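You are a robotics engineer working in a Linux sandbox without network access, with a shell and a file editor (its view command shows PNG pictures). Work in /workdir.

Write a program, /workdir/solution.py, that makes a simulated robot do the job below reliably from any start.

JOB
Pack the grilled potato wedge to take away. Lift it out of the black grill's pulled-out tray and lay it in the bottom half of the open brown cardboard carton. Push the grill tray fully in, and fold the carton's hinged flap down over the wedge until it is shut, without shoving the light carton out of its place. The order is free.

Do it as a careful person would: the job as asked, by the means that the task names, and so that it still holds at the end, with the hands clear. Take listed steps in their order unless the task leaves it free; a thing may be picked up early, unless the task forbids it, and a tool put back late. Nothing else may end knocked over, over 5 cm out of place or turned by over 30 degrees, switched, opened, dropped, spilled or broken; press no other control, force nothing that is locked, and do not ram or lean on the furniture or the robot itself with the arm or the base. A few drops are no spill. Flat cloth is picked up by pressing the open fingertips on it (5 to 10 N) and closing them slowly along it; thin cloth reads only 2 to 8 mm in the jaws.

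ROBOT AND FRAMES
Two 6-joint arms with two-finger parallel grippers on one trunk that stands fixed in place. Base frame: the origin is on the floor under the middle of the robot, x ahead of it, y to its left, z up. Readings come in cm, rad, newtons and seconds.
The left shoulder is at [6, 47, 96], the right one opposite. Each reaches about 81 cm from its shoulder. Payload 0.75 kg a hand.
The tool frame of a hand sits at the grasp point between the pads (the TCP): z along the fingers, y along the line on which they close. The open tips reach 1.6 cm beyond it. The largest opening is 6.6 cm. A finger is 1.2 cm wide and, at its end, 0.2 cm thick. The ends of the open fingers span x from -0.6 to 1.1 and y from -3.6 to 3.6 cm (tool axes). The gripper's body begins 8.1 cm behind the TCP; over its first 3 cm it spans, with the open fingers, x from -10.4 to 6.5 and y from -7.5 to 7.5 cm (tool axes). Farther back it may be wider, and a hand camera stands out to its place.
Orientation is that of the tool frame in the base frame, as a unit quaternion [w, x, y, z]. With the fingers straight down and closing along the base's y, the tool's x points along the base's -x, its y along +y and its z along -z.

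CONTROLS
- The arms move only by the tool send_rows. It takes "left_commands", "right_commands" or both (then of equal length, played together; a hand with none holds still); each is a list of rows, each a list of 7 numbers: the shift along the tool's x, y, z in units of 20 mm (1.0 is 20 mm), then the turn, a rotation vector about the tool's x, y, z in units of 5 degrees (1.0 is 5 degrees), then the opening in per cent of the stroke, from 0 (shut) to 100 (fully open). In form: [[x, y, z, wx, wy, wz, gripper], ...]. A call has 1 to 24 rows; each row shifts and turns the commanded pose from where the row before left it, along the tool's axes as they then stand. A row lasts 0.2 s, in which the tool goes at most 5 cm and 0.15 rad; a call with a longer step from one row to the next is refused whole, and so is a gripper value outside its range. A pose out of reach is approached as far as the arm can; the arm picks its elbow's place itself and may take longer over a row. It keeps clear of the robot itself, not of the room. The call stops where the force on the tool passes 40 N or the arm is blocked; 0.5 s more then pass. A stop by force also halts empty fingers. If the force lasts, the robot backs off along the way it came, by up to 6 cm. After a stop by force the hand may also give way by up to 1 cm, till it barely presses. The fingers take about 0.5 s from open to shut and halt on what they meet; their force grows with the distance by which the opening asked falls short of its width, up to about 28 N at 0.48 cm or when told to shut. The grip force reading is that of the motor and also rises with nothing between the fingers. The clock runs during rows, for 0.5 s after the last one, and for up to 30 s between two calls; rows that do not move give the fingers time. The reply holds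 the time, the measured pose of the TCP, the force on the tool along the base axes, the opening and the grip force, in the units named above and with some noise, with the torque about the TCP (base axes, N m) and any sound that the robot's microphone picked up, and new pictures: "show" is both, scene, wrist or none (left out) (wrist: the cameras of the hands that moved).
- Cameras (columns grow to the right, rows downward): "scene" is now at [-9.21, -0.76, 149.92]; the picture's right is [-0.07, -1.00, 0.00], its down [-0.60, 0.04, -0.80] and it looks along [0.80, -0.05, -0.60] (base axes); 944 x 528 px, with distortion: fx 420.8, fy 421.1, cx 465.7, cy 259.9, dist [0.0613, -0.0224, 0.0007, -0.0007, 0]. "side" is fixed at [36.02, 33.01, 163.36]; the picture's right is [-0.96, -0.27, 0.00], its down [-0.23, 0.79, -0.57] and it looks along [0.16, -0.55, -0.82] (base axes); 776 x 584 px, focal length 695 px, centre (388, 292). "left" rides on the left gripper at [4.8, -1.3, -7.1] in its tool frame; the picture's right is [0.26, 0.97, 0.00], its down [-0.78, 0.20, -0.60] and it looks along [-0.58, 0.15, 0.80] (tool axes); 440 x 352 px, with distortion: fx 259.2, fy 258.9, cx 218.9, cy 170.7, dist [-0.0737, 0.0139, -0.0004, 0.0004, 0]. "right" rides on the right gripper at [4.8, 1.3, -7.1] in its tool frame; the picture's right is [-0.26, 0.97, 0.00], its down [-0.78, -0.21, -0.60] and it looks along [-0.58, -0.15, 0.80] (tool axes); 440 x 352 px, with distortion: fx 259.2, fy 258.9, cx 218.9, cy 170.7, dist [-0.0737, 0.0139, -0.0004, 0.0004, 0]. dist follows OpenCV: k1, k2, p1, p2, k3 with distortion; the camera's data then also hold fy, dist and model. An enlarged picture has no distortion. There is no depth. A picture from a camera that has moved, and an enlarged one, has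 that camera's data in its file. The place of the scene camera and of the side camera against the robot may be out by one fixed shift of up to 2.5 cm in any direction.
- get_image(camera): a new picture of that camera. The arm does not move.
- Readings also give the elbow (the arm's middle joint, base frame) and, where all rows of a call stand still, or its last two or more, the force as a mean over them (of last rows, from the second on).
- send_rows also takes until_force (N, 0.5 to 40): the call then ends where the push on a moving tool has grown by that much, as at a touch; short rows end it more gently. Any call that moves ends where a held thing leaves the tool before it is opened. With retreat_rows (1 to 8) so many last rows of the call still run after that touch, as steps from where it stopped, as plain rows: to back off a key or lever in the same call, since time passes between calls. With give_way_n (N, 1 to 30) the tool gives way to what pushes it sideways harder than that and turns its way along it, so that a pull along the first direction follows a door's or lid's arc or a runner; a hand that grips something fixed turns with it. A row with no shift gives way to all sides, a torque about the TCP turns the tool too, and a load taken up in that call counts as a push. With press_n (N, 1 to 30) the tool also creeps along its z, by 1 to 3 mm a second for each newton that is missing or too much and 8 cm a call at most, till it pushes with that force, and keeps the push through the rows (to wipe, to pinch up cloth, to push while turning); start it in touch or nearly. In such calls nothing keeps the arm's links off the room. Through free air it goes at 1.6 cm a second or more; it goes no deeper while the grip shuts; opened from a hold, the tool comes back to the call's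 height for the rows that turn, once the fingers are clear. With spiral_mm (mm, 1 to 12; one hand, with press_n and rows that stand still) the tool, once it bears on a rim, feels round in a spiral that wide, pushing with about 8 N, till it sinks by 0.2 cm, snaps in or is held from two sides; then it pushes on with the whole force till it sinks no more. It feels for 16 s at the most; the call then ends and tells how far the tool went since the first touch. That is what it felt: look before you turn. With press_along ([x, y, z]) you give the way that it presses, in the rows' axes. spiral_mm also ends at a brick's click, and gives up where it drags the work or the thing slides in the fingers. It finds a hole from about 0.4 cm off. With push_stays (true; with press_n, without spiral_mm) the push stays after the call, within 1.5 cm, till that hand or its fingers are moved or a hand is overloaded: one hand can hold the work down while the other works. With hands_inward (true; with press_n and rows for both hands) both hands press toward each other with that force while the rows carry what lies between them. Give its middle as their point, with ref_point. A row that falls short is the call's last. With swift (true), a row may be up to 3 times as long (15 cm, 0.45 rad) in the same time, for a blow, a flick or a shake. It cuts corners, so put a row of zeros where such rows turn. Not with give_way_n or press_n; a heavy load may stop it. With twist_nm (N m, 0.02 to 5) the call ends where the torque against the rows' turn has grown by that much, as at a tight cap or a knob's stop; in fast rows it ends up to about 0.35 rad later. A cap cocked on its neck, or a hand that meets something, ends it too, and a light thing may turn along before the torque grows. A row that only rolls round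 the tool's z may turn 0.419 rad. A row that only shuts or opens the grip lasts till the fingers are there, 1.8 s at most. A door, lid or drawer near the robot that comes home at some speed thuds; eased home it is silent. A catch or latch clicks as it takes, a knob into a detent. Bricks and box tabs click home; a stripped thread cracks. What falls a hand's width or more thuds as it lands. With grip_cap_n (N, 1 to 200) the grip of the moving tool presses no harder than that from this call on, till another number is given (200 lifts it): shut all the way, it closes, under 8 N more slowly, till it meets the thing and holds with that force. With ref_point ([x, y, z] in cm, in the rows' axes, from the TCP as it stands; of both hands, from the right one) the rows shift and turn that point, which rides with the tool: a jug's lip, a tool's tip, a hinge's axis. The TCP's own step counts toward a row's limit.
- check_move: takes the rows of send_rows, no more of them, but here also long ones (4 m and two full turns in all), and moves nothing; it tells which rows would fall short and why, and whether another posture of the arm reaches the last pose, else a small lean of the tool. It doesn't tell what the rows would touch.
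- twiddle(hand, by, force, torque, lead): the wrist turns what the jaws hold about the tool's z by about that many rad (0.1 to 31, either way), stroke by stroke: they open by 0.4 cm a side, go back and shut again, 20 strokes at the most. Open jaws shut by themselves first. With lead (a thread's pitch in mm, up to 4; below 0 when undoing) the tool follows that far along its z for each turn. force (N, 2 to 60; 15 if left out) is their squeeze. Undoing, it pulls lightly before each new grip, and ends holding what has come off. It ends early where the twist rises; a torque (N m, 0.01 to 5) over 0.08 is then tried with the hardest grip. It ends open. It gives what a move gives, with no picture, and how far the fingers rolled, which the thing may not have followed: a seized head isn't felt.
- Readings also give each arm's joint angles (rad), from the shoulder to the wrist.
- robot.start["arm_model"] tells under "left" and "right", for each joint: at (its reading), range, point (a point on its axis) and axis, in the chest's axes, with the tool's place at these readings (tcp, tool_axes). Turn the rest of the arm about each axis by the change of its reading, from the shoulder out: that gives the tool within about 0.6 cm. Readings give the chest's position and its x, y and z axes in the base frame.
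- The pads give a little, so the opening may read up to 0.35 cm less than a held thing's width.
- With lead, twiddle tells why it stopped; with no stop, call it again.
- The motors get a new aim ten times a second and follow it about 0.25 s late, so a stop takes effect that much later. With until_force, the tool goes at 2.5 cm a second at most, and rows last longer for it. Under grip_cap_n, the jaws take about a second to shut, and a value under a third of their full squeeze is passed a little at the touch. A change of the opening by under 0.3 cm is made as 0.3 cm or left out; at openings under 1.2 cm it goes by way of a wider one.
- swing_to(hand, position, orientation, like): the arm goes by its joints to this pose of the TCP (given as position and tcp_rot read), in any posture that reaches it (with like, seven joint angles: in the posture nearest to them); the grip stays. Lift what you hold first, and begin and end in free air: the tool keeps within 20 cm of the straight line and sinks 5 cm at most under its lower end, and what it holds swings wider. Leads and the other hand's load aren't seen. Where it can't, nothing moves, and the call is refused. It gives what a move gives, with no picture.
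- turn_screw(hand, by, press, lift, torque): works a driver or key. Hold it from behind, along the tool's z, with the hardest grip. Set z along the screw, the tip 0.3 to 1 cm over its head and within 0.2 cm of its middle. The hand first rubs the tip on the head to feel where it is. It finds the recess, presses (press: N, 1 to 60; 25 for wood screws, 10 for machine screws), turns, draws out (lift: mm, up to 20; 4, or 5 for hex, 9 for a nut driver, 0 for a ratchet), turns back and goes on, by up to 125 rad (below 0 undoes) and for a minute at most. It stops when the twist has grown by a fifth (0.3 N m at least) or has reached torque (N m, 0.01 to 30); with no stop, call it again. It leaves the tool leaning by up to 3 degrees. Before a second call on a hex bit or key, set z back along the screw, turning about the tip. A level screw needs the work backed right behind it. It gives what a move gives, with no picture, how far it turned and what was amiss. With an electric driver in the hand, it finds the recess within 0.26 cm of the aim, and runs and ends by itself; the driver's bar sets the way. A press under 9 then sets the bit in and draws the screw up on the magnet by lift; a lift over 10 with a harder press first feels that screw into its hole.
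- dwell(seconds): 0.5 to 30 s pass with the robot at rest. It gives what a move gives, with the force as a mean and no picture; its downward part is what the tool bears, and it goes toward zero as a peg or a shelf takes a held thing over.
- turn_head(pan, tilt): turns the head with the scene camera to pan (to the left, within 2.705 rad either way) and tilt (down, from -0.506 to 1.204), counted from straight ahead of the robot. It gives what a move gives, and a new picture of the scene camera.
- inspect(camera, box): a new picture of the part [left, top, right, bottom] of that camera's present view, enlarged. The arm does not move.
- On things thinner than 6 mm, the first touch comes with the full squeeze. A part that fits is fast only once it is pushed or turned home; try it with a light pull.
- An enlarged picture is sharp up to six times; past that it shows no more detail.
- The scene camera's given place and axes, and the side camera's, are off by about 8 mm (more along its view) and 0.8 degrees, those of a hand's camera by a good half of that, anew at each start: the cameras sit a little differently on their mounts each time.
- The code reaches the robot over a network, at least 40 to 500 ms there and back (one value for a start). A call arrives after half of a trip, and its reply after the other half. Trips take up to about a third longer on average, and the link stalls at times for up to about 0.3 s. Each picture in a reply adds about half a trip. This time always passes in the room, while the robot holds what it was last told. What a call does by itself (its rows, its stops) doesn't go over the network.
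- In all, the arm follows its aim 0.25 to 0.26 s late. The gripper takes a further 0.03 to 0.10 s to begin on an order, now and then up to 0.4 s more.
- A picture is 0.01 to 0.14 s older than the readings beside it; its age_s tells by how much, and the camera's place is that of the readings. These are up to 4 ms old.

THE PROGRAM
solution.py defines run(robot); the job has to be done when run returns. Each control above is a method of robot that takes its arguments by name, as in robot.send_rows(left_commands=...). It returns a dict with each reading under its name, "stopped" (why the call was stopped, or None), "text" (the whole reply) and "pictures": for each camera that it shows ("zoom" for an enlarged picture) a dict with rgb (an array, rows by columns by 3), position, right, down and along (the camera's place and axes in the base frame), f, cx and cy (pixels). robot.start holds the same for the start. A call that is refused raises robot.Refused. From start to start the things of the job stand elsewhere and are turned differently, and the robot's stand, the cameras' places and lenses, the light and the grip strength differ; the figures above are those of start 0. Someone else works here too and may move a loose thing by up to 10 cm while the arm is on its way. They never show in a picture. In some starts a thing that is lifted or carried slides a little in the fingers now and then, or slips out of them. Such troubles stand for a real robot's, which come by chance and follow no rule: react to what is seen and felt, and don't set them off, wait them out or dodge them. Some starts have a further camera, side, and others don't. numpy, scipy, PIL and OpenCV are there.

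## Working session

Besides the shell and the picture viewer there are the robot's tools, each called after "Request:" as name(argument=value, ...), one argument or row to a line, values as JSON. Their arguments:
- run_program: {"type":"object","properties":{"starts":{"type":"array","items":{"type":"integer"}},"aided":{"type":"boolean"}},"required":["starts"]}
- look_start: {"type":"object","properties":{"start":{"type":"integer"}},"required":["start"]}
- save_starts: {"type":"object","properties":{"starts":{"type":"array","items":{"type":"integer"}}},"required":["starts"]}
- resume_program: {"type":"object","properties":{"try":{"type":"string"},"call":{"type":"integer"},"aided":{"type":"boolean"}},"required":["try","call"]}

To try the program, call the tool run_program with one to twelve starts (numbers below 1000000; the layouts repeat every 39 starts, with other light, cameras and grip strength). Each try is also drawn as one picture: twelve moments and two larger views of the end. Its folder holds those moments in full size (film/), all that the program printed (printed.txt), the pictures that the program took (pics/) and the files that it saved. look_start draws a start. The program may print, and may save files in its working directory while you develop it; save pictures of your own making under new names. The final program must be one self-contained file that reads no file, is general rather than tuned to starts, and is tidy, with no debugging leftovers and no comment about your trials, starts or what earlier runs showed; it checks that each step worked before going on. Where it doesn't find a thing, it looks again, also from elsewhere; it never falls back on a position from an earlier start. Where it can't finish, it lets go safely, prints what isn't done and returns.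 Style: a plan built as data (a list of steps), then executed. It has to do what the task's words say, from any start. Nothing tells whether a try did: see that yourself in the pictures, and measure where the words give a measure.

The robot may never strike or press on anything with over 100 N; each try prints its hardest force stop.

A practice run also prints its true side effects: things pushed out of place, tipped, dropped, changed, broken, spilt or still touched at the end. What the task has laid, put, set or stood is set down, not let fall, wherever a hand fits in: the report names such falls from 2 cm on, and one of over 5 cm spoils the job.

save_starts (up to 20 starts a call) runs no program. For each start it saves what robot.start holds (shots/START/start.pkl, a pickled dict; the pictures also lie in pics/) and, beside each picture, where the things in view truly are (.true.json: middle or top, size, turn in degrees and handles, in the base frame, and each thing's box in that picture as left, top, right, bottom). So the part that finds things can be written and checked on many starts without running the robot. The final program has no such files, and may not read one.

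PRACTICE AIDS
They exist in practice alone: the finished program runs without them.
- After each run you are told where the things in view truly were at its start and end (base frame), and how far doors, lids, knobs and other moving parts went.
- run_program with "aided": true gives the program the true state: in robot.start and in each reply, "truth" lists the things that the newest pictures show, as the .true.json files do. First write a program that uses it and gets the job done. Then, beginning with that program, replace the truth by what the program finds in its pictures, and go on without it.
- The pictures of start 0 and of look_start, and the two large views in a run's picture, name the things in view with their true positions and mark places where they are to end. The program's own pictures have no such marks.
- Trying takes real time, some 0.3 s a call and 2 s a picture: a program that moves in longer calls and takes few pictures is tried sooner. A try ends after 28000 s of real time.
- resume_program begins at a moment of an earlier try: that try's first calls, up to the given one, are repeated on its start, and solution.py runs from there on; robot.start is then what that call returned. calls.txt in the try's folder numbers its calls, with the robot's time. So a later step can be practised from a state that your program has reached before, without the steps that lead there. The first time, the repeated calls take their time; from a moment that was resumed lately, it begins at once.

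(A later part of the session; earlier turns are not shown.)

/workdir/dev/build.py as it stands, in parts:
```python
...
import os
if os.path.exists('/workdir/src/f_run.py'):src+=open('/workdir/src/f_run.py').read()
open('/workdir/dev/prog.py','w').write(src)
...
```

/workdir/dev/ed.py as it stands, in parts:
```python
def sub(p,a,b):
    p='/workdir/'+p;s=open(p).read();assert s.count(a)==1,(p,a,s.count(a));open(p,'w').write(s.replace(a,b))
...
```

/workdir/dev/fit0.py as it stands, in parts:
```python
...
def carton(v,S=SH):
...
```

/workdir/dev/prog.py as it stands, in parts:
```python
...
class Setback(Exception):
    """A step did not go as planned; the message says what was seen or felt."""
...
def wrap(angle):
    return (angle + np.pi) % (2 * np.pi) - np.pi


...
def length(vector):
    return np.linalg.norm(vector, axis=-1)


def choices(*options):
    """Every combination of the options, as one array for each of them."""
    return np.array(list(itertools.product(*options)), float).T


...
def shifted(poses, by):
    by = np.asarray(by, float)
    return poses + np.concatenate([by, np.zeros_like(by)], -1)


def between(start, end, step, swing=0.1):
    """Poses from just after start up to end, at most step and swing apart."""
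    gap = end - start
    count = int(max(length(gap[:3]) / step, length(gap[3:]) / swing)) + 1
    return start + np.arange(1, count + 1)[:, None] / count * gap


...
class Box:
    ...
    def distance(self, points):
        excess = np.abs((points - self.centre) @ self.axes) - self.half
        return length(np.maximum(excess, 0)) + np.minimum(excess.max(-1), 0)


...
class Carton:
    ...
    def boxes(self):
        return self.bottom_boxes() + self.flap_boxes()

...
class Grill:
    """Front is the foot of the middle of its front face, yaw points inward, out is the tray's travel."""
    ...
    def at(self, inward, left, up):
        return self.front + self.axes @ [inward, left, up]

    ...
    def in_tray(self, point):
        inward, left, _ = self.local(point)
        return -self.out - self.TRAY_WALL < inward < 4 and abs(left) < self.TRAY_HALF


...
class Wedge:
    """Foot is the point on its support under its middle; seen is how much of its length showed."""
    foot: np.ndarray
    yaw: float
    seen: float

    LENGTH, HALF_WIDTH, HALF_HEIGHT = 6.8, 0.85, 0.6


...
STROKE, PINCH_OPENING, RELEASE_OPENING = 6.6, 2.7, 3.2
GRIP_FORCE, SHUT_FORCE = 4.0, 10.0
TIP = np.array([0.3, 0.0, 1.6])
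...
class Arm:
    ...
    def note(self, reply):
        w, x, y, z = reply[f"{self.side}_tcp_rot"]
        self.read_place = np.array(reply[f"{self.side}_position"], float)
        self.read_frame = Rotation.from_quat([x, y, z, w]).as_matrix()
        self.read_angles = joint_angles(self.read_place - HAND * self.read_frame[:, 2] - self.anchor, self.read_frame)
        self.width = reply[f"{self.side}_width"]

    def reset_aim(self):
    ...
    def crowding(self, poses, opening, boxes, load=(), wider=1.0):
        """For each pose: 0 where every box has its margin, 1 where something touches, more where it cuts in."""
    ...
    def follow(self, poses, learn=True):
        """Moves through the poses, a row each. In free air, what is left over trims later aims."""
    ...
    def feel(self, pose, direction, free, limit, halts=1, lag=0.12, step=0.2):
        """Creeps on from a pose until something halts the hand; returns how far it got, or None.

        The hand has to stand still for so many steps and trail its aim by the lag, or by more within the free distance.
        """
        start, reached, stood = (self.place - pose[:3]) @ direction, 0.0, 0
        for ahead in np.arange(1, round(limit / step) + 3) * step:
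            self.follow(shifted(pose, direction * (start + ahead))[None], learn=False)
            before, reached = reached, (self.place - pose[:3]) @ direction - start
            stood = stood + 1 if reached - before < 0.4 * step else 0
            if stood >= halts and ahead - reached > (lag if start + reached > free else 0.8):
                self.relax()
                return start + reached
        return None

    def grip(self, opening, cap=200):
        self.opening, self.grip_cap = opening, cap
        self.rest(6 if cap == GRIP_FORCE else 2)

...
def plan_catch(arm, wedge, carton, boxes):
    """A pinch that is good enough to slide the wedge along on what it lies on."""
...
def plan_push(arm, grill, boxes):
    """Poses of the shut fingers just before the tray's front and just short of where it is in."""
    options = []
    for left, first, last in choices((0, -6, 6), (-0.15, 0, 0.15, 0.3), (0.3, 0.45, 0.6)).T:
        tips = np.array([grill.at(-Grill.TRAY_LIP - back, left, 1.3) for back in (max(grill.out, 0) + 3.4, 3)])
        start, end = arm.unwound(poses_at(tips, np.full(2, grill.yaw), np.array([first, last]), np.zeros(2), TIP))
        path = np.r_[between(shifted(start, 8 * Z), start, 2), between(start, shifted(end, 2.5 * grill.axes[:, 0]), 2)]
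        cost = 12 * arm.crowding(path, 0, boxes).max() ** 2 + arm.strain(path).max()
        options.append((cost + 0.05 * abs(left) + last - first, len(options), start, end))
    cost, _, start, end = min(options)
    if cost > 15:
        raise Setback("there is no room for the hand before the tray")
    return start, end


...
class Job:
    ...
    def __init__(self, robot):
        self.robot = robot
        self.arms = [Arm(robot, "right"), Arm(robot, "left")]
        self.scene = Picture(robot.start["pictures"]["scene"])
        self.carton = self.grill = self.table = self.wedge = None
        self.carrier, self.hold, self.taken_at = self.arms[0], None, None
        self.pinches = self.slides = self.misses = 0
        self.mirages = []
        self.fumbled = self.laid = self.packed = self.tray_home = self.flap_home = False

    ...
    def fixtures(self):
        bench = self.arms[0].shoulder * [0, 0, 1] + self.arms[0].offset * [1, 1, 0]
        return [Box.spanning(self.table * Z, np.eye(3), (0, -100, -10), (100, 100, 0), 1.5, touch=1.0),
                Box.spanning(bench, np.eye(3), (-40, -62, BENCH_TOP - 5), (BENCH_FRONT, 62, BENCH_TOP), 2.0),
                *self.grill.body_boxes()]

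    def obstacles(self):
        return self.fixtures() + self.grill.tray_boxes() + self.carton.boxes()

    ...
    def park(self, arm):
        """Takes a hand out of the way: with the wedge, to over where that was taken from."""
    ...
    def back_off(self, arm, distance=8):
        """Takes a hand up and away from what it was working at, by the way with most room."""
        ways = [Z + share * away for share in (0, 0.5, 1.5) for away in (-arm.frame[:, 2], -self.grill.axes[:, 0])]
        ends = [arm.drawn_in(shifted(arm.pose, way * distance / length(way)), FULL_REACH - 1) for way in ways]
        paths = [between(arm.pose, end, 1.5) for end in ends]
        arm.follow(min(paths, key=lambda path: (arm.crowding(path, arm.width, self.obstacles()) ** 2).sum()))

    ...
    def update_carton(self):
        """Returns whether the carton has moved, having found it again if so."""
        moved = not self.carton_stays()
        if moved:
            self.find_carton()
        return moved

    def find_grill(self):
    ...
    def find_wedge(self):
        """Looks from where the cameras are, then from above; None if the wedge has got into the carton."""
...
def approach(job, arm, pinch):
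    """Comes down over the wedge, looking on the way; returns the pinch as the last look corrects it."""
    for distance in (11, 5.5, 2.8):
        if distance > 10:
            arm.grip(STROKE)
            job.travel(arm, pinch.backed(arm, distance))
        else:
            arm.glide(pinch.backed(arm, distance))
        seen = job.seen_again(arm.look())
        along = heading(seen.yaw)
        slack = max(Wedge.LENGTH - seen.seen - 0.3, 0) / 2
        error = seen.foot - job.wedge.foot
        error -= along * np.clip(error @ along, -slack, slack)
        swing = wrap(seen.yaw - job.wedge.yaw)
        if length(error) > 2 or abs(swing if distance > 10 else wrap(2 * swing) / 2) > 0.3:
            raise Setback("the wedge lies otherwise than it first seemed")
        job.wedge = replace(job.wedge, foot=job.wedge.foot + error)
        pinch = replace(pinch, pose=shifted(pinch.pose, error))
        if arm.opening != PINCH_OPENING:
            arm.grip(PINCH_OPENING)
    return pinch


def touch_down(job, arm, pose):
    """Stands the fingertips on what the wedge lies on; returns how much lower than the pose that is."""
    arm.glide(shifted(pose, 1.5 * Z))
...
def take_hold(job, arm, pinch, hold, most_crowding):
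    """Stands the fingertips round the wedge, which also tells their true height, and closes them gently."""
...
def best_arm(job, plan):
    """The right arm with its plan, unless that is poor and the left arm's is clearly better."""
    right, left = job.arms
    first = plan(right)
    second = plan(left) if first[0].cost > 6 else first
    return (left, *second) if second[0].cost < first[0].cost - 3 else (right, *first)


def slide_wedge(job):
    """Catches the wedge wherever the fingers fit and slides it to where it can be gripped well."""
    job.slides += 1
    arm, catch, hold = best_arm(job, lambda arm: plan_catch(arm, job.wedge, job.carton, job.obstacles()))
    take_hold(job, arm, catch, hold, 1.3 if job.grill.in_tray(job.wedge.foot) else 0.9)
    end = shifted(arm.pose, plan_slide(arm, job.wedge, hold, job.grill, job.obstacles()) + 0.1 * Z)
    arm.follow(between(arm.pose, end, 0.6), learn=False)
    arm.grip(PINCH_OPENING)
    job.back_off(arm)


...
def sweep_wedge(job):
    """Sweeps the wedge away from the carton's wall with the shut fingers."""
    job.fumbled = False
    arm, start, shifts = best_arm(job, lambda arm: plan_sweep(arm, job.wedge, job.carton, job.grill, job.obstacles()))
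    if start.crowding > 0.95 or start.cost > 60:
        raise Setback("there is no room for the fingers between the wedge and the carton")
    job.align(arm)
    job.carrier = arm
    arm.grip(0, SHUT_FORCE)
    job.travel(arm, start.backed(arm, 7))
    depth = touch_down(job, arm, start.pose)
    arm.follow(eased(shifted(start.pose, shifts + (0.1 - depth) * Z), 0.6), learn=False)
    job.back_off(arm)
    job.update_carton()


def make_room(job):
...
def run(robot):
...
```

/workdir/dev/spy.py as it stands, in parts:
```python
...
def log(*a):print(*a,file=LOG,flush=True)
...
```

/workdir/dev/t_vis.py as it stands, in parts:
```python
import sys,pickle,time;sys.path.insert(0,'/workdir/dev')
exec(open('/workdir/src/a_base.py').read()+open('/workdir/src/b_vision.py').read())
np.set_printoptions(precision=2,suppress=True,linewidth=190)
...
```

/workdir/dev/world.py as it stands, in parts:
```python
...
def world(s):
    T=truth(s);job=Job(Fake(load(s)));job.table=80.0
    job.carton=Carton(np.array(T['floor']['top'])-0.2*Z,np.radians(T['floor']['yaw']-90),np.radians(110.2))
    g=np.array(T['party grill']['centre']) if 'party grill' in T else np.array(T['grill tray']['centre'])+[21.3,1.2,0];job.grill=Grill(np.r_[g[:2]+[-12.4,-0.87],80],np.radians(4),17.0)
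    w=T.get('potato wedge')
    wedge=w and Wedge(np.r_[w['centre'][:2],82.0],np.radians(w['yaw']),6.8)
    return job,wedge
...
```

View /workdir/dev/m1.png

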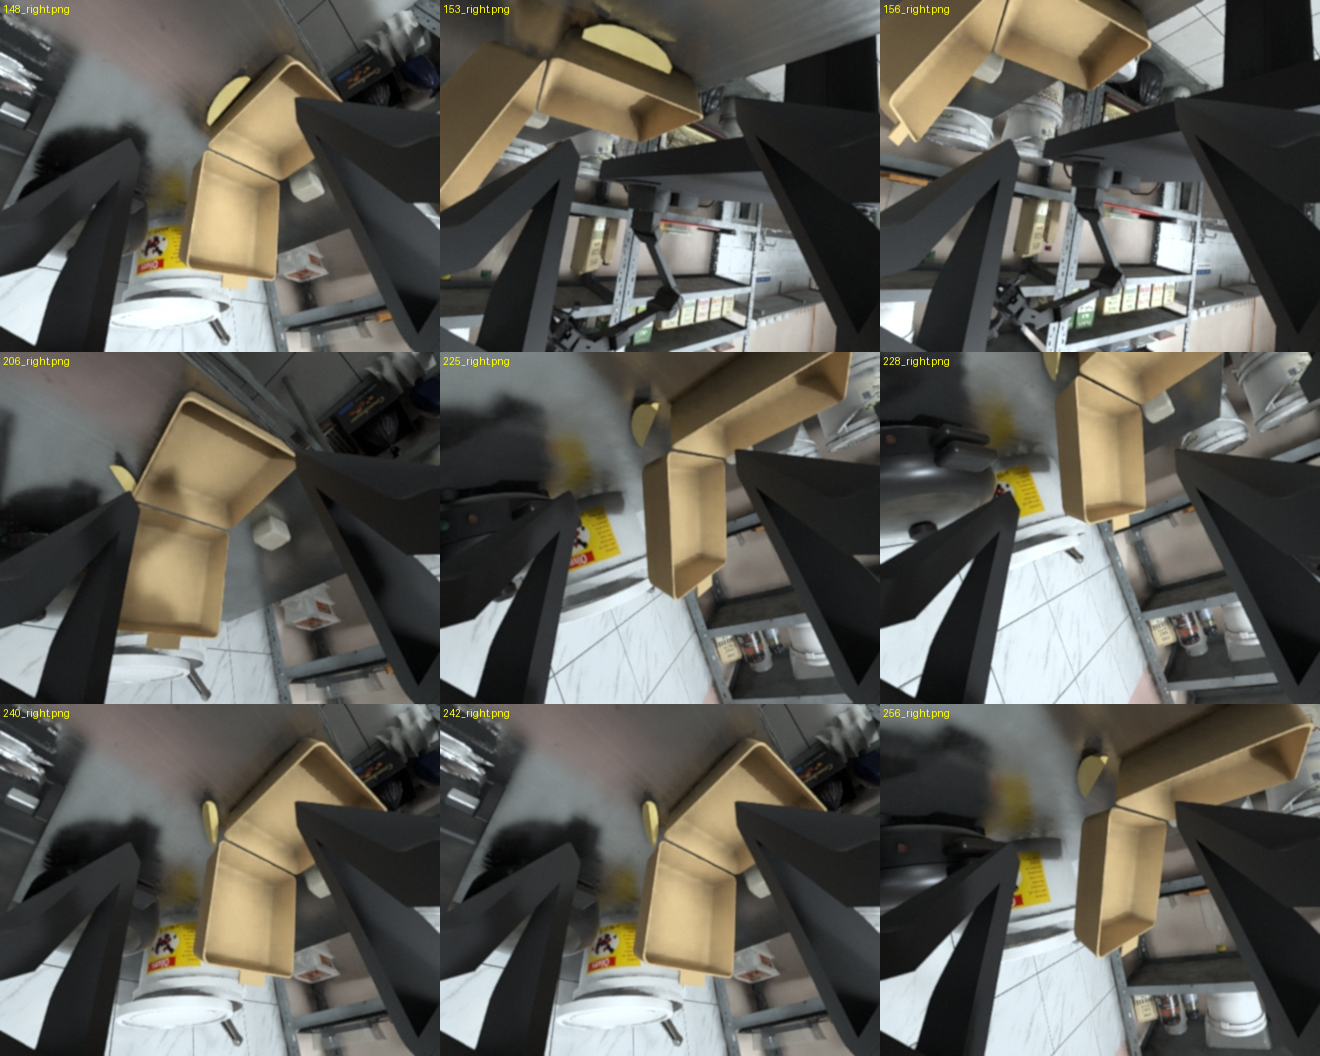

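```bash
cd /workdir; cat > /tmp/e.py <<'EOF'
import sys;sys.path.insert(0,'/workdir/dev')
from ed import *
sub('src/a_base.py','''    """Foot is the point on its support under its middle; seen is how much of its length showed."""
    foot: np.ndarray
    yaw: float
    seen: float
''','''    """Foot is the point on its support under its middle; seen is how much of its length showed, and close from where."""
    foot: np.ndarray
    yaw: float
    seen: float
    close: bool = False
'''.replace('''under its middle; seen is how much of its length showed, and close from where."""''','''under its middle; seen is how much of its length showed.

    Close tells that a look from just above it has already corrected a look from afar.
    """'''))
sub('src/e_job.py','''        self.carton = self.grill = self.table = self.wedge = None
''','''        self.carton = self.grill = self.table = self.wedge = self.correction = None
''')
sub('src/f_run.py','''        if length(error) > 2 or abs(swing if distance > 10 else wrap(2 * swing) / 2) > 0.3:
            raise Setback("the wedge lies otherwise than it first seemed")
''','''        turned_round = abs(swing) > np.pi / 2 and distance > 10 and not job.wedge.close
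        if length(error) > 2 or abs(wrap(2 * swing)) > 0.6 or turned_round:
            if not job.wedge.close:
                job.correction, job.fumbled = replace(seen, close=True), False
            raise Setback("the wedge lies otherwise than it first seemed")
''')
sub('src/f_run.py','''    job.update_carton()
    job.wedge = job.find_wedge()
    if not (has_room''','''    job.update_carton()
    job.wedge, job.correction = job.correction or job.find_wedge(), None
    if not (has_room''')
sub('src/f_run.py','''    """Catches the wedge wherever the fingers fit and slides it to where it can be gripped well."""
    job.slides += 1
    arm, catch, hold = best_arm(job, lambda arm: plan_catch(arm, job.wedge, job.carton, job.obstacles()))
    take_hold(job, arm, catch, hold, 1.3 if job.grill.in_tray(job.wedge.foot) else 0.9)
''','''    """Catches the wedge wherever the fingers fit and slides it to where it can be gripped well; the tray may follow."""
    job.slides, in_tray = job.slides + 1, job.grill.in_tray(job.wedge.foot)
    arm, catch, hold = best_arm(job, lambda arm: plan_catch(arm, job.wedge, job.carton, job.obstacles()))
    take_hold(job, arm, catch, hold, 1.3 if in_tray else 0.9)
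''')
sub('src/f_run.py','''    arm.grip(PINCH_OPENING)
    job.back_off(arm)
''','''    arm.grip(PINCH_OPENING)
    job.back_off(arm)
    if in_tray:
        job.park(arm)
        job.find_grill()
''')
EOF
python3 /tmp/e.py; python3 dev/build.py x1.py; awk 'length>120' dev/prog.py
cat > dev/t_push.py <<'EOF'
from world import *
for s in range(20):
    job,_=world(s);r=[]
    for dx,dz in((0,0),(-1.5,-1)):
      for out in(17.5,19.5):
        g=replace(job.grill,out=out,front=job.grill.front+[dx,0,dz]);job.table=80+dz
        try:
            a,b=plan_push(job.arms[0],g,job.fixtures()+job.carton.boxes())
            r.append('%.2f'%job.arms[0].crowding(np.r_[between(shifted(a,8*Z),a,1),between(a,b,1)],0,job.fixtures()+job.carton.boxes()).max())
        except Setback:r.append('NO')
    print(s,job.grill.front[:2],r)
EOF
cd dev; python3 t_push.py
```

```text
0 [ 59.1  -34.87] ['0.00', '0.00', '0.00', '0.00']
1 [ 54.1  -34.87] ['0.00', '0.00', '0.00', '0.00']
2 [ 49.1  -34.87] ['0.00', '0.00', '0.00', '0.00']
3 [ 44.1  -34.87] ['0.00', '0.75', '0.58', 'NO']
4 [ 44.1  -39.87] ['0.00', '0.75', '0.58', 'NO']
5 [ 49.1  -34.87] ['0.00', '0.00', '0.00', '0.00']
6 [ 49.1  -34.87] ['0.00', '0.00', '0.00', '0.00']
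7 [ 44.1  -34.87] ['0.00', '0.75', '0.58', 'NO']
8 [ 49.1  -34.87] ['0.00', '0.00', '0.00', '0.00']
9 [ 44.1  -34.87] ['0.00', '0.75', '0.58', 'NO']
10 [ 44.1  -34.87] ['0.00', '0.75', '0.58', 'NO']
11 [ 49.1  -34.87] ['0.00', '0.00', '0.00', '0.00']
12 [ 44.1  -34.87] ['0.00', '0.75', '0.58', 'NO']
13 [ 44.1  -39.87] ['0.00', '0.75', '0.58', 'NO']
14 [ 49.1  -34.87] ['0.00', '0.00', '0.00', '0.00']
15 [ 59.1  -34.87] ['0.00', '0.00', '0.00', '0.00']
16 [ 49.1  -34.87] ['0.00', '0.00', '0.00', '0.00']
17 [ 54.1  -34.87] ['0.00', '0.00', '0.00', '0.00']
18 [ 59.1  -34.87] ['0.00', '0.00', '0.00', '0.00']
19 [ 49.1  -34.87] ['0.00', '0.00', '0.00', '0.00']
```

```bash
cd /workdir; cat > /tmp/e.py <<'EOF'
import sys;sys.path.insert(0,'/workdir/dev')
from ed import *
sub('src/d_plan.py','''    for left, first, last in choices((0, -6, 6), (-0.15, 0, 0.15, 0.3), (0.3, 0.45, 0.6)).T:
        tips = np.array([grill.at(-Grill.TRAY_LIP - back, left, 1.3) for back in (max(grill.out, 0) + 3.4, 3)])
''','''    for left, first, last, gap in choices((0, -6, 6), (-0.15, 0, 0.15, 0.3), (0.3, 0.45, 0.6), (3.4, 2.0)).T:
        tips = np.array([grill.at(-Grill.TRAY_LIP - back, left, 1.3) for back in (max(grill.out, 0) + gap, 3)])
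''')
sub('src/d_plan.py','''(cost + 0.05 * abs(left) + last - first, len(options)''','''(cost + 0.05 * abs(left) + last - first + 2 * (gap < 3), len(options)''')
EOF
python3 /tmp/e.py; python3 dev/build.py x1.py; awk 'length>120' dev/prog.py; cd dev; time python3 t_push.py | awk '$2~/44/ || $3~/44/'
```

```text
3 [ 44.1  -34.87] ['0.00', '0.06', '0.10', '0.86']
4 [ 44.1  -39.87] ['0.00', '0.06', '0.11', '0.87']
7 [ 44.1  -34.87] ['0.00', '0.06', '0.10', '0.87']
9 [ 44.1  -34.87] ['0.00', '0.06', '0.11', '0.87']
10 [ 44.1  -34.87] ['0.00', '0.06', '0.11', '0.87']
12 [ 44.1  -34.87] ['0.00', '0.06', '0.10', '0.86']
13 [ 44.1  -39.87] ['0.00', '0.06', '0.10', '0.87']
real	0m20.127s
user	0m20.094s
sys	0m0.270s
```

Request:
run_program(
  starts=[93,117,132,171],
  aided=true,
)

```text
start 93: the program ran to its end; ended at 202 s after 140 calls; force stops 0; side effects: none; picture: runs/051_start93/film.png
truly, at the start (base frame, cm): potato wedge middle [54.8, -31.2, 82.7], turned -165.0 degrees; burger box top [43.5, 4.6, 80.2], turned -81.0 degrees; grill tray middle [50.2, -35.2, 82.2], slid to 17.0 (shut 0.0, open 19.0); burger box lid middle [54.6, 6.4, 89.0], turned to 110.2 degrees (shut 0.0, open 165.0); burger box middle [43.5, 4.6, 81.8], turned -81.0 degrees; white cheese piece middle [48.0, 20.0, 81.5], turned -90.0 degrees
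truly, at the end (base frame, cm): potato wedge middle [44.7, 4.6, 81.1], turned -179.0 degrees; burger box top [43.5, 4.5, 80.2], turned -80.0 degrees; grill tray middle [67.2, -34.1, 82.2], slid to 0.0 (shut 0.0, open 19.0); burger box lid middle [43.4, 4.5, 86.2], turned to -0.0 degrees (shut 0.0, open 165.0); mince toast middle [53.0, 77.0, 97.8], turned -20.0 degrees; glass plate middle [53.0, 77.0, 96.7], turned -90.0 degrees; white cheese piece middle [48.0, 20.0, 81.5], turned -90.0 degrees
truly, parts that move: grill tray slides from 0 (shut) to 190 (open) mm: 170 at the start, -0 to 170 on the way, 0 at the end; burger box lid turns from 0 (shut) to 165 (open) degrees: 110.2 at the start, -0 to 110.7 on the way, -0 at the end; waffle iron lid turns from 0 (shut) to 84 (open) degrees: -0 at the start, -0 to -0 on the way, -0 at the end; olive tongs arm turns from 0 (shut) to 7 (open) degrees: -0 at the start, -0 to -0 on the way, -0 at the end
Done: wedge is in carton, tray is in and flap is shut.

start 117: the program ran to its end; ended at 289 s after 219 calls; force stops 1, the hardest at 40 N; side effects: none; picture: runs/051_start117/film.png
truly, at the start (base frame, cm): potato wedge middle [56.2, -23.2, 82.7], turned 135.0 degrees; burger box top [49.1, 3.9, 80.2], turned -72.0 degrees; grill tray middle [50.2, -35.2, 82.2], slid to 17.0 (shut 0.0, open 19.0); burger box lid middle [59.8, 7.5, 89.0], turned to 110.2 degrees (shut 0.0, open 165.0); burger box middle [49.1, 3.9, 81.8], turned -72.0 degrees; white cheese piece middle [48.0, 20.0, 81.5], turned -90.0 degrees
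truly, at the end (base frame, cm): potato wedge middle [49.2, 3.2, 81.1], turned -166.0 degrees; burger box top [49.5, 3.1, 80.2], turned -71.0 degrees; grill tray middle [67.2, -34.0, 82.2], slid to 0.0 (shut 0.0, open 19.0); burger box lid middle [49.5, 3.1, 86.2], turned to -0.0 degrees (shut 0.0, open 165.0); mince toast middle [53.0, 77.0, 97.8], turned -20.0 degrees; glass plate middle [53.0, 77.0, 96.7], turned -90.0 degrees; white cheese piece middle [48.0, 20.0, 81.5], turned -90.0 degrees
truly, parts that move: grill tray slides from 0 (shut) to 190 (open) mm: 170 at the start, -0 to 190 on the way, 0 at the end; burger box lid turns from 0 (shut) to 165 (open) degrees: 110.2 at the start, -0 to 111.8 on the way, -0 at the end; waffle iron lid turns from 0 (shut) to 84 (open) degrees: -0 at the start, -0 to -0 on the way, -0 at the end; olive tongs arm turns from 0 (shut) to 7 (open) degrees: -0 at the start, -0 to -0 on the way, -0 at the end
push tray in: right arm was stopped: stopped in row 1 (right hand): force on tool passed its l
Done: wedge is in carton, tray is in and flap is shut.

start 132: the program ran to its end; ended at 269 s after 203 calls; force stops 0; side effects: none; picture: runs/051_start132/film.png
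truly, at the start (base frame, cm): potato wedge middle [54.8, -31.2, 82.7], turned -165.0 degrees; burger box top [43.5, 4.6, 80.2], turned -81.0 degrees; grill tray middle [50.2, -35.2, 82.2], slid to 17.0 (shut 0.0, open 19.0); burger box lid middle [54.6, 6.4, 89.0], turned to 110.2 degrees (shut 0.0, open 165.0); burger box middle [43.5, 4.6, 81.8], turned -81.0 degrees; white cheese piece middle [48.0, 20.0, 81.5], turned -90.0 degrees; party grill middle [71.5, -34.0, 84.6], turned -86.0 degrees
truly, at the end (base frame, cm): potato wedge middle [43.9, 5.2, 81.1], turned -177.0 degrees; burger box top [43.5, 4.3, 80.2], turned -81.0 degrees; grill tray middle [67.2, -34.0, 82.2], slid to 0.0 (shut 0.0, open 19.0); burger box lid middle [43.4, 4.3, 86.2], turned to -0.0 degrees (shut 0.0, open 165.0); mince toast middle [53.0, 77.0, 97.8], turned -20.0 degrees; glass plate middle [53.0, 77.0, 96.7], turned -90.0 degrees; white cheese piece middle [48.0, 20.0, 81.5], turned -90.0 degrees
truly, parts that move: grill tray slides from 0 (shut) to 190 (open) mm: 170 at the start, -0 to 170 on the way, 0 at the end; burger box lid turns from 0 (shut) to 165 (open) degrees: 110.2 at the start, 0 to 110.3 on the way, -0 at the end; waffle iron lid turns from 0 (shut) to 84 (open) degrees: -0 at the start, -0 to -0 on the way, -0 at the end; olive tongs arm turns from 0 (shut) to 7 (open) degrees: -0 at the start, -0 to -0 on the way, -0 at the end; grill switch turns from -26 (shut) to 26 (open) degrees: -26 at the start, -26 to -26 on the way, -26 at the end
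lift wedge out: right arm was stopped: stopped in row 8 (right hand): held thing left tool; th
lay wedge in carton: right arm was stopped: stopped in row 1 (right hand): held thing left the
free hands: right arm was stopped: stopped in row 1 (right hand): held thing left tool; co
Done: wedge is in carton, tray is in and flap is shut.

start 171: the program ran to its end; ended at 200 s after 144 calls; force stops 0; side effects: none; picture: runs/051_start171/film.png
truly, at the start (base frame, cm): potato wedge middle [54.8, -31.2, 82.7], turned -165.0 degrees; burger box top [43.5, 4.6, 80.2], turned -81.0 degrees; grill tray middle [50.2, -35.2, 82.2], slid to 17.0 (shut 0.0, open 19.0); burger box lid middle [54.6, 6.4, 89.0], turned to 110.2 degrees (shut 0.0, open 165.0); burger box middle [43.5, 4.6, 81.8], turned -81.0 degrees; white cheese piece middle [48.0, 20.0, 81.5], turned -90.0 degrees
truly, at the end (base frame, cm): potato wedge middle [44.6, 4.8, 81.1], turned 179.0 degrees; burger box top [43.5, 4.4, 80.2], turned -81.0 degrees; grill tray middle [67.2, -34.0, 82.2], slid to 0.0 (shut 0.0, open 19.0); burger box lid middle [43.5, 4.4, 86.2], turned to -0.0 degrees (shut 0.0, open 165.0); mince toast middle [53.0, 77.0, 97.8], turned -20.0 degrees; glass plate middle [53.0, 77.0, 96.7], turned -90.0 degrees; pizza pan middle [21.0, 79.5, 96.3], turned -50.0 degrees; white cheese piece middle [48.0, 20.0, 81.5], turned -90.0 degrees
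truly, parts that move: grill tray slides from 0 (shut) to 190 (open) mm: 170 at the start, -0 to 170 on the way, 0 at the end; burger box lid turns from 0 (shut) to 165 (open) degrees: 110.2 at the start, -0 to 110.4 on the way, -0 at the end; waffle iron lid turns from 0 (shut) to 84 (open) degrees: -0 at the start, -0 to -0 on the way, -0 at the end; olive tongs arm turns from 0 (shut) to 7 (open) degrees: -0 at the start, -0 to -0 on the way, -0 at the end
Done: wedge is in carton, tray is in and flap is shut.
```

```bash
cd /workdir; grep -n -B14 -A22 "PRINT push" runs/051_start117/log.txt | cut -c1-190; cat dev/x2.py; cat dev/cfg.json
```

```text
198-  #127 163.9 r n1 [ 53.91 -35.52  82.39] F [-18.  -4.   2.] w 0.0 0.0    tray.now=1.84
199-  #128 164.7 r n1 [ 54.24 -35.48  82.38] F [-19.  -5.   2.] w 0.0 0.1    tray.now=1.52
200-  #129 165.5 r n1 [ 54.39 -35.46  82.38] F [-18.  -4.   2.] w 0.0 0.0    tray.now=1.35
201-  #130 166.3 r n1 [ 54.55 -35.47  82.38] F [-19.  -3.   1.] w 0.0 0.1    tray.now=1.18
202-  #131 167.1 r n1 [ 54.7  -35.45  82.4 ] F [-19.  -3.   2.] w 0.0 0.0    tray.now=1.05
203-  #132 167.9 r n1 [ 54.86 -35.43  82.41] F [-18.  -4.   1.] w 0.0 0.0    tray.now=0.88
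204-  #133 168.7 r n1 [ 55.12 -35.42  82.38] F [-19.  -3.   2.] w 0.0 0.1    tray.now=0.63
205-  #134 169.5 r n1 [ 55.35 -35.41  82.37] F [-19.  -4.   3.] w 0.0 0.0    tray.now=0.4
206-  #135 170.3 r n1 [ 55.51 -35.39  82.37] F [-21.  -4.   2.] w 0.0 0.1    tray.now=0.23
207-  #136 171.1 r n1 [ 55.63 -35.37  82.36] F [-20.  -3.   0.] w 0.0 0.0    tray.now=0.09
208-  #137 171.9 r n1 [ 55.78 -35.36  82.36] F [-25.  -6.   4.] w 0.0 0.3    tray.now=-0.0
209-  #138 172.7 r n1 [ 55.79 -35.34  82.36] F [-31.  -6.   5.] w 0.0 0.7  
210-  #139 174.0 r n1 [ 55.76 -35.34  82.34] F [5. 1. 4.] w 0.0 0.2 stopped in row 1 (right hand): the force on the tool passed its limit at 40 N (the readings are from after the stop); the 
211-! feel Setback('the right arm was stopped: stopped in row 1 (right hand): the force on the tool passed its limit at 40 N (the readings are from after the stop); the commanded pose is now
212:PRINT push the tray in: the right arm was stopped: stopped in row 1 (right hand): the force on the tool passed its limit at 40 N (the readings are from after the stop); the commanded pos
213-  #140 175.8 r n6 [ 52.1  -35.5   89.67] F [17.  5. -3.] w 0.0 0.0  ['stops so far: 1, the hardest at 40 N']
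214-== push_tray
215-> plan_push ([ 32.46 -35.    82.62   0.08   0.3    0.02], [ 52.19 -33.36  82.62   0.08   0.3    0.02]) [0.2s]
216-  #141 177.0 r n2 [ 52.05 -35.5   89.67] F [16.  4. -4.] w 0.0 0.0  ['stops so far: 1, the hardest at 40 N']
217-  #142 179.7 r n10 [ 33.42 -36.72  89.  ] F [13.  4. -1.] w 0.0 0.0  ['stops so far: 1, the hardest at 40 N']
218-  #143 180.5 r n1 [ 33.21 -36.95  88.91] F [12.  7. -4.] w 0.0 0.0  ['stops so far: 1, the hardest at 40 N']
219-  #144 181.5 r n2 [ 33.24 -37.07  87.24] F [2. 0. 7.] w 0.0 0.0  ['stops so far: 1, the hardest at 40 N']
220-  #145 182.8 r n3 [ 33.32 -37.1   84.94] F [3. 2. 7.] w 0.0 0.2  ['stops so far: 1, the hardest at 40 N']
221-  #146 183.8 r n2 [ 33.37 -37.28  83.05] F [2. 2. 7.] w 0.0 0.0  ['stops so far: 1, the hardest at 40 N']
222-  #147 189.2 r n24 [ 52.18 -35.85  82.73] F [-16.  -4.   1.] w 0.0 0.1  ['stops so far: 1, the hardest at 40 N']
223-  #148 190.0 r n1 [ 53.06 -35.85  82.63] F [-17.  -3.   2.] w 0.0 0.1  ['stops so far: 1, the hardest at 40 N']
224-  #149 190.8 r n1 [ 53.43 -35.8   82.63] F [-18.  -3.   2.] w 0.0 0.1  ['stops so far: 1, the hardest at 40 N']
225-  #150 191.6 r n1 [ 53.54 -35.79  82.55] F [-17.  -3.   2.] w 0.0 0.1  ['stops so far: 1, the hardest at 40 N']
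226-  #151 192.4 r n1 [ 53.65 -35.76  82.58] F [-17.  -2.   1.] w 0.0 0.1  ['stops so far: 1, the hardest at 40 N']
227-  #152 193.2 r n1 [ 53.97 -35.69  82.59] F [-17.  -3.   2.] w 0.0 0.0  ['stops so far: 1, the hardest at 40 N']
228-  #153 194.0 r n1 [ 54.15 -35.69  82.67] F [-17.  -4.   2.] w 0.0 0.0  ['stops so far: 1, the hardest at 40 N']
229-  #154 194.8 r n1 [ 54.35 -35.63  82.65] F [-16.  -3.   1.] w 0.0 0.0  ['stops so far: 1, the hardest at 40 N']
230-  #155 195.6 r n1 [ 54.44 -35.63  82.6 ] F [-17.  -3.   1.] w 0.0 0.1  ['stops so far: 1, the hardest at 40 N']
231-  #156 196.4 r n1 [ 54.7  -35.6   82.58] F [-17.  -3.   2.] w 0.0 0.0  ['stops so far: 1, the hardest at 40 N']
232-  #157 197.2 r n1 [ 54.9  -35.58  82.56] F [-18.  -2.   1.] w 0.0 0.1  ['stops so far: 1, the hardest at 40 N']
233-  #158 198.0 r n1 [ 55.07 -35.6   82.56] F [-17.  -4.   1.] w 0.0 0.1  ['stops so far: 1, the hardest at 40 N']
234-  #159 198.8 r n1 [ 55.21 -35.58  82.61] F [-17.  -3.   2.] w 0.0 0.2  ['stops so far: 1, the hardest at 40 N']
import sys,os,re,json;sys.path.insert(0,'/workdir/dev')
from spy import *
from dataclasses import replace
def run(robot):
    log('cwd',os.getcwd())
    cfg=json.load(open('/workdir/dev/cfg.json'))
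    top=[t for t in robot.start['truth'] if 'top' in t][0]['top']
    import world
    s=min(range(20),key=lambda k:np.linalg.norm(np.array(world.truth(k)['floor']['top'])-top))
    modes=set(cfg.get(str(s),[]));log('layout',s,modes);print(s,modes)
    def wrap(f):
        def g(job):
            log('==',f.__name__);r=f(job)
            log('   ',f.__name__,r,'carton',short(job.carton),'grill',short(job.grill));return r
        return g
    for k,st in enumerate(prog.PLAN):
        prog.PLAN[k]=dataclasses.replace(st,act=wrap(st.act),check=wrap(st.check))
        if st is prog.SEARCH:prog.SEARCH=prog.PLAN[k]
    def once(m):
        if m in modes:modes.discard(m);log('INJECT',m);return True
    ap=prog.approach
    def approach(job,arm,pinch):
        if once('wedge'):
            d=np.array([1.0,6.0 if job.grill.local(job.wedge.foot)[1]<0 else -6.0,0])
            job.wedge=replace(job.wedge,foot=job.wedge.foot+d);pinch=replace(pinch,pose=prog.shifted(pinch.pose,d))
        return ap(job,arm,pinch)
    prog.approach=approach
    pl=prog.plan_laying
    uc=prog.Job.update_carton
    def update(job):
        r=uc(job)
        if job.carrier.holding and once('carton'):
            job.carton=job.carton.adjusted(np.array([0,-5,0,0.2,0]))
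        if job.tray_home and once('carton2'):
            job.carton=replace(job.carton,base=job.carton.base-5*job.carton.axes[:,0])
        return r
    prog.Job.update_carton=update
    pc=prog.plan_carry
    ca=prog.Job.carry
    def carry(job,pose):
        arm=job.carrier
        for m,gap in(('drop',4.0),('drop2',1.0)):
          if once(m):
            path=pc(arm,pose,job.hold.load,job.carton,job.grill,job.fixtures()+job.grill.tray_boxes())
            arm.follow(prog.eased([arm.pose,path[0]],1.5))
            fine=np.concatenate([prog.between(a,b,0.7) for a,b in zip(path,path[1:])])
            if m=='drop':k=next(i for i,p in enumerate(fine) if job.grill.local(p[:3])[1]>18+gap or job.grill.local(p[:3])[0]<-20-gap)
            else:k=next(i for i,p in enumerate(fine) if np.abs((p[:3]-job.carton.base)@job.carton.axes)[:2].max()<6.5+3.0)
            n=np.argmin(prog.length(path[:,:3]-fine[k][:3]))
            arm.follow(np.r_[path[1:n],[fine[k]]]);arm.grip(4.0);arm.grip(0,prog.GRIP_FORCE)
            raise prog.Setback('injected drop')
        for m in list(modes):
          if m.startswith('rim') and once(m):
            path=pc(arm,pose,job.hold.load,job.carton,job.grill,job.fixtures()+job.grill.tray_boxes())
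            arm.follow(prog.eased([arm.pose,path[0]],1.5))
            fine=prog.eased(path,0.2);mid=fine[:,:3]+prog.frames(fine)@job.hold.load.mean(0)
            k=next(i for i,p in enumerate(mid) if np.abs((p-job.carton.base)@job.carton.axes)[:2].max()<6.5+float(m[3:]))
            arm.follow(prog.eased(fine[:k+1],2.6));arm.grip(4.0);arm.grip(0,prog.GRIP_FORCE)
            w=[t for t in arm.robot.get_image(camera='scene').get('truth',[]) if 'wedge' in t['name']]
            if w:
                c=np.array(w[0].get('centre',w[0].get('middle')));T=top
                print('landed',((c-T)@job.carton.axes).round(1),'yaw',round(np.degrees(prog.wrap(np.radians(w[0]['yaw'])-job.carton.yaw))))
            raise prog.Setback('injected drop')
        return ca(job,pose)
    prog.Job.carry=carry
    if 'giveup' in modes:
        def bad(job,pose):raise prog.Setback('injected')
        cs=prog.Job.carton_stays
        prog.Job.carton_stays=lambda job:cs(job) and not(job.carrier.holding and prog.length(job.carrier.place-job.carton.base)<16)
    prog.print=lambda *a:(log('PRINT',*a),print(*[str(x)[:90].replace('the ','') for x in a]))
    try:prog.run(Spy(robot))
    except Exception:log(traceback.format_exc());print('failed',traceback.format_exc()[-400:])
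{"0":["rim1.5"],"7":["rim1.0"],"9":["rim2"],"10":["rim0.8"],"12":["rim1.2"],"13":["rim2.5"],"14":["rim0.6"],"15":["rim1.5"],"16":["rim1.0"],"19":["rim1.8"]}
```

```bash
cd /workdir; cat > /tmp/e.py <<'EOF'
import sys;sys.path.insert(0,'/workdir/dev')
from ed import *
sub('src/c_arm.py','''        self.width = reply[f"{self.side}_width"]
''','''        self.width, self.force = reply[f"{self.side}_width"], length(reply[f"{self.side}_ft_force"])
''')
sub('src/c_arm.py','''        The hand has to stand still for so many steps and trail its aim by the lag, or by more within the free distance.
''','''        The hand has to stand still for so many steps and trail its aim by the lag, or by more within the free distance.
        One step will do against a firm push.
''')
sub('src/c_arm.py','''            if stood >= halts and ahead - reached > (lag if start + reached > free else 0.8):
''','''            trails = ahead - reached > (lag if start + reached > free else 0.8)
            if (stood >= halts and trails) or (stood and self.force > FIRM_PUSH):
''')
sub('src/c_arm.py','GRIP_FORCE, SHUT_FORCE = 4.0, 10.0','GRIP_FORCE, SHUT_FORCE, FIRM_PUSH = 4.0, 10.0, 31.0')
EOF
python3 /tmp/e.py
echo '{"0":["rim1.0"],"15":["rim0.7"],"9":["rim1.4"],"12":["rim0.9"],"1":["rim1.2"],"2":["rim0.8"],"5":["rim1.5"],"8":["rim1.0"],"17":["rim1.2"],"18":["rim0.9"]}' > dev/cfg.json
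python3 dev/build.py x2.py; awk 'length>120' dev/prog.py
python3 - <<'EOF'
# force readings during one-row creep calls, to see how often free creeping passes the firm-push level
import re,glob,numpy as np
F=[]
for f in glob.glob('/workdir/runs/0[45]*/log.txt'):
    L=open(f).read().split('\n')
    for i,l in enumerate(L):
        if l.startswith('> feel'):
            j=i-2;run=[]
            while ' n1 ' in L[j]:
                m=re.search(r'F \[([^\]]*)\]',L[j]);run.append(np.linalg.norm(np.array(m.group(1).split(),float)));j-=1
            F+=[(x,f[14:],i) for x in run[3:]]
F.sort(reverse=True);print(len(F),[(round(a),b[:12],c) for a,b,c in F[:12]])
EOF
```

```text
1301 [(29, '043_start11/', 246), (29, '045_start2/l', 646), (29, '047_start7/l', 668), (24, '043_start1/l', 196), (24, '046_start5/l', 319), (24, '047_start16/', 441), (24, '047_start16/', 441), (23, '050_start117', 273), (23, '047_start15/', 1009), (23, '047_start19/', 507), (23, '050_start0/l', 268), (22, '043_start4/l', 298)]
```

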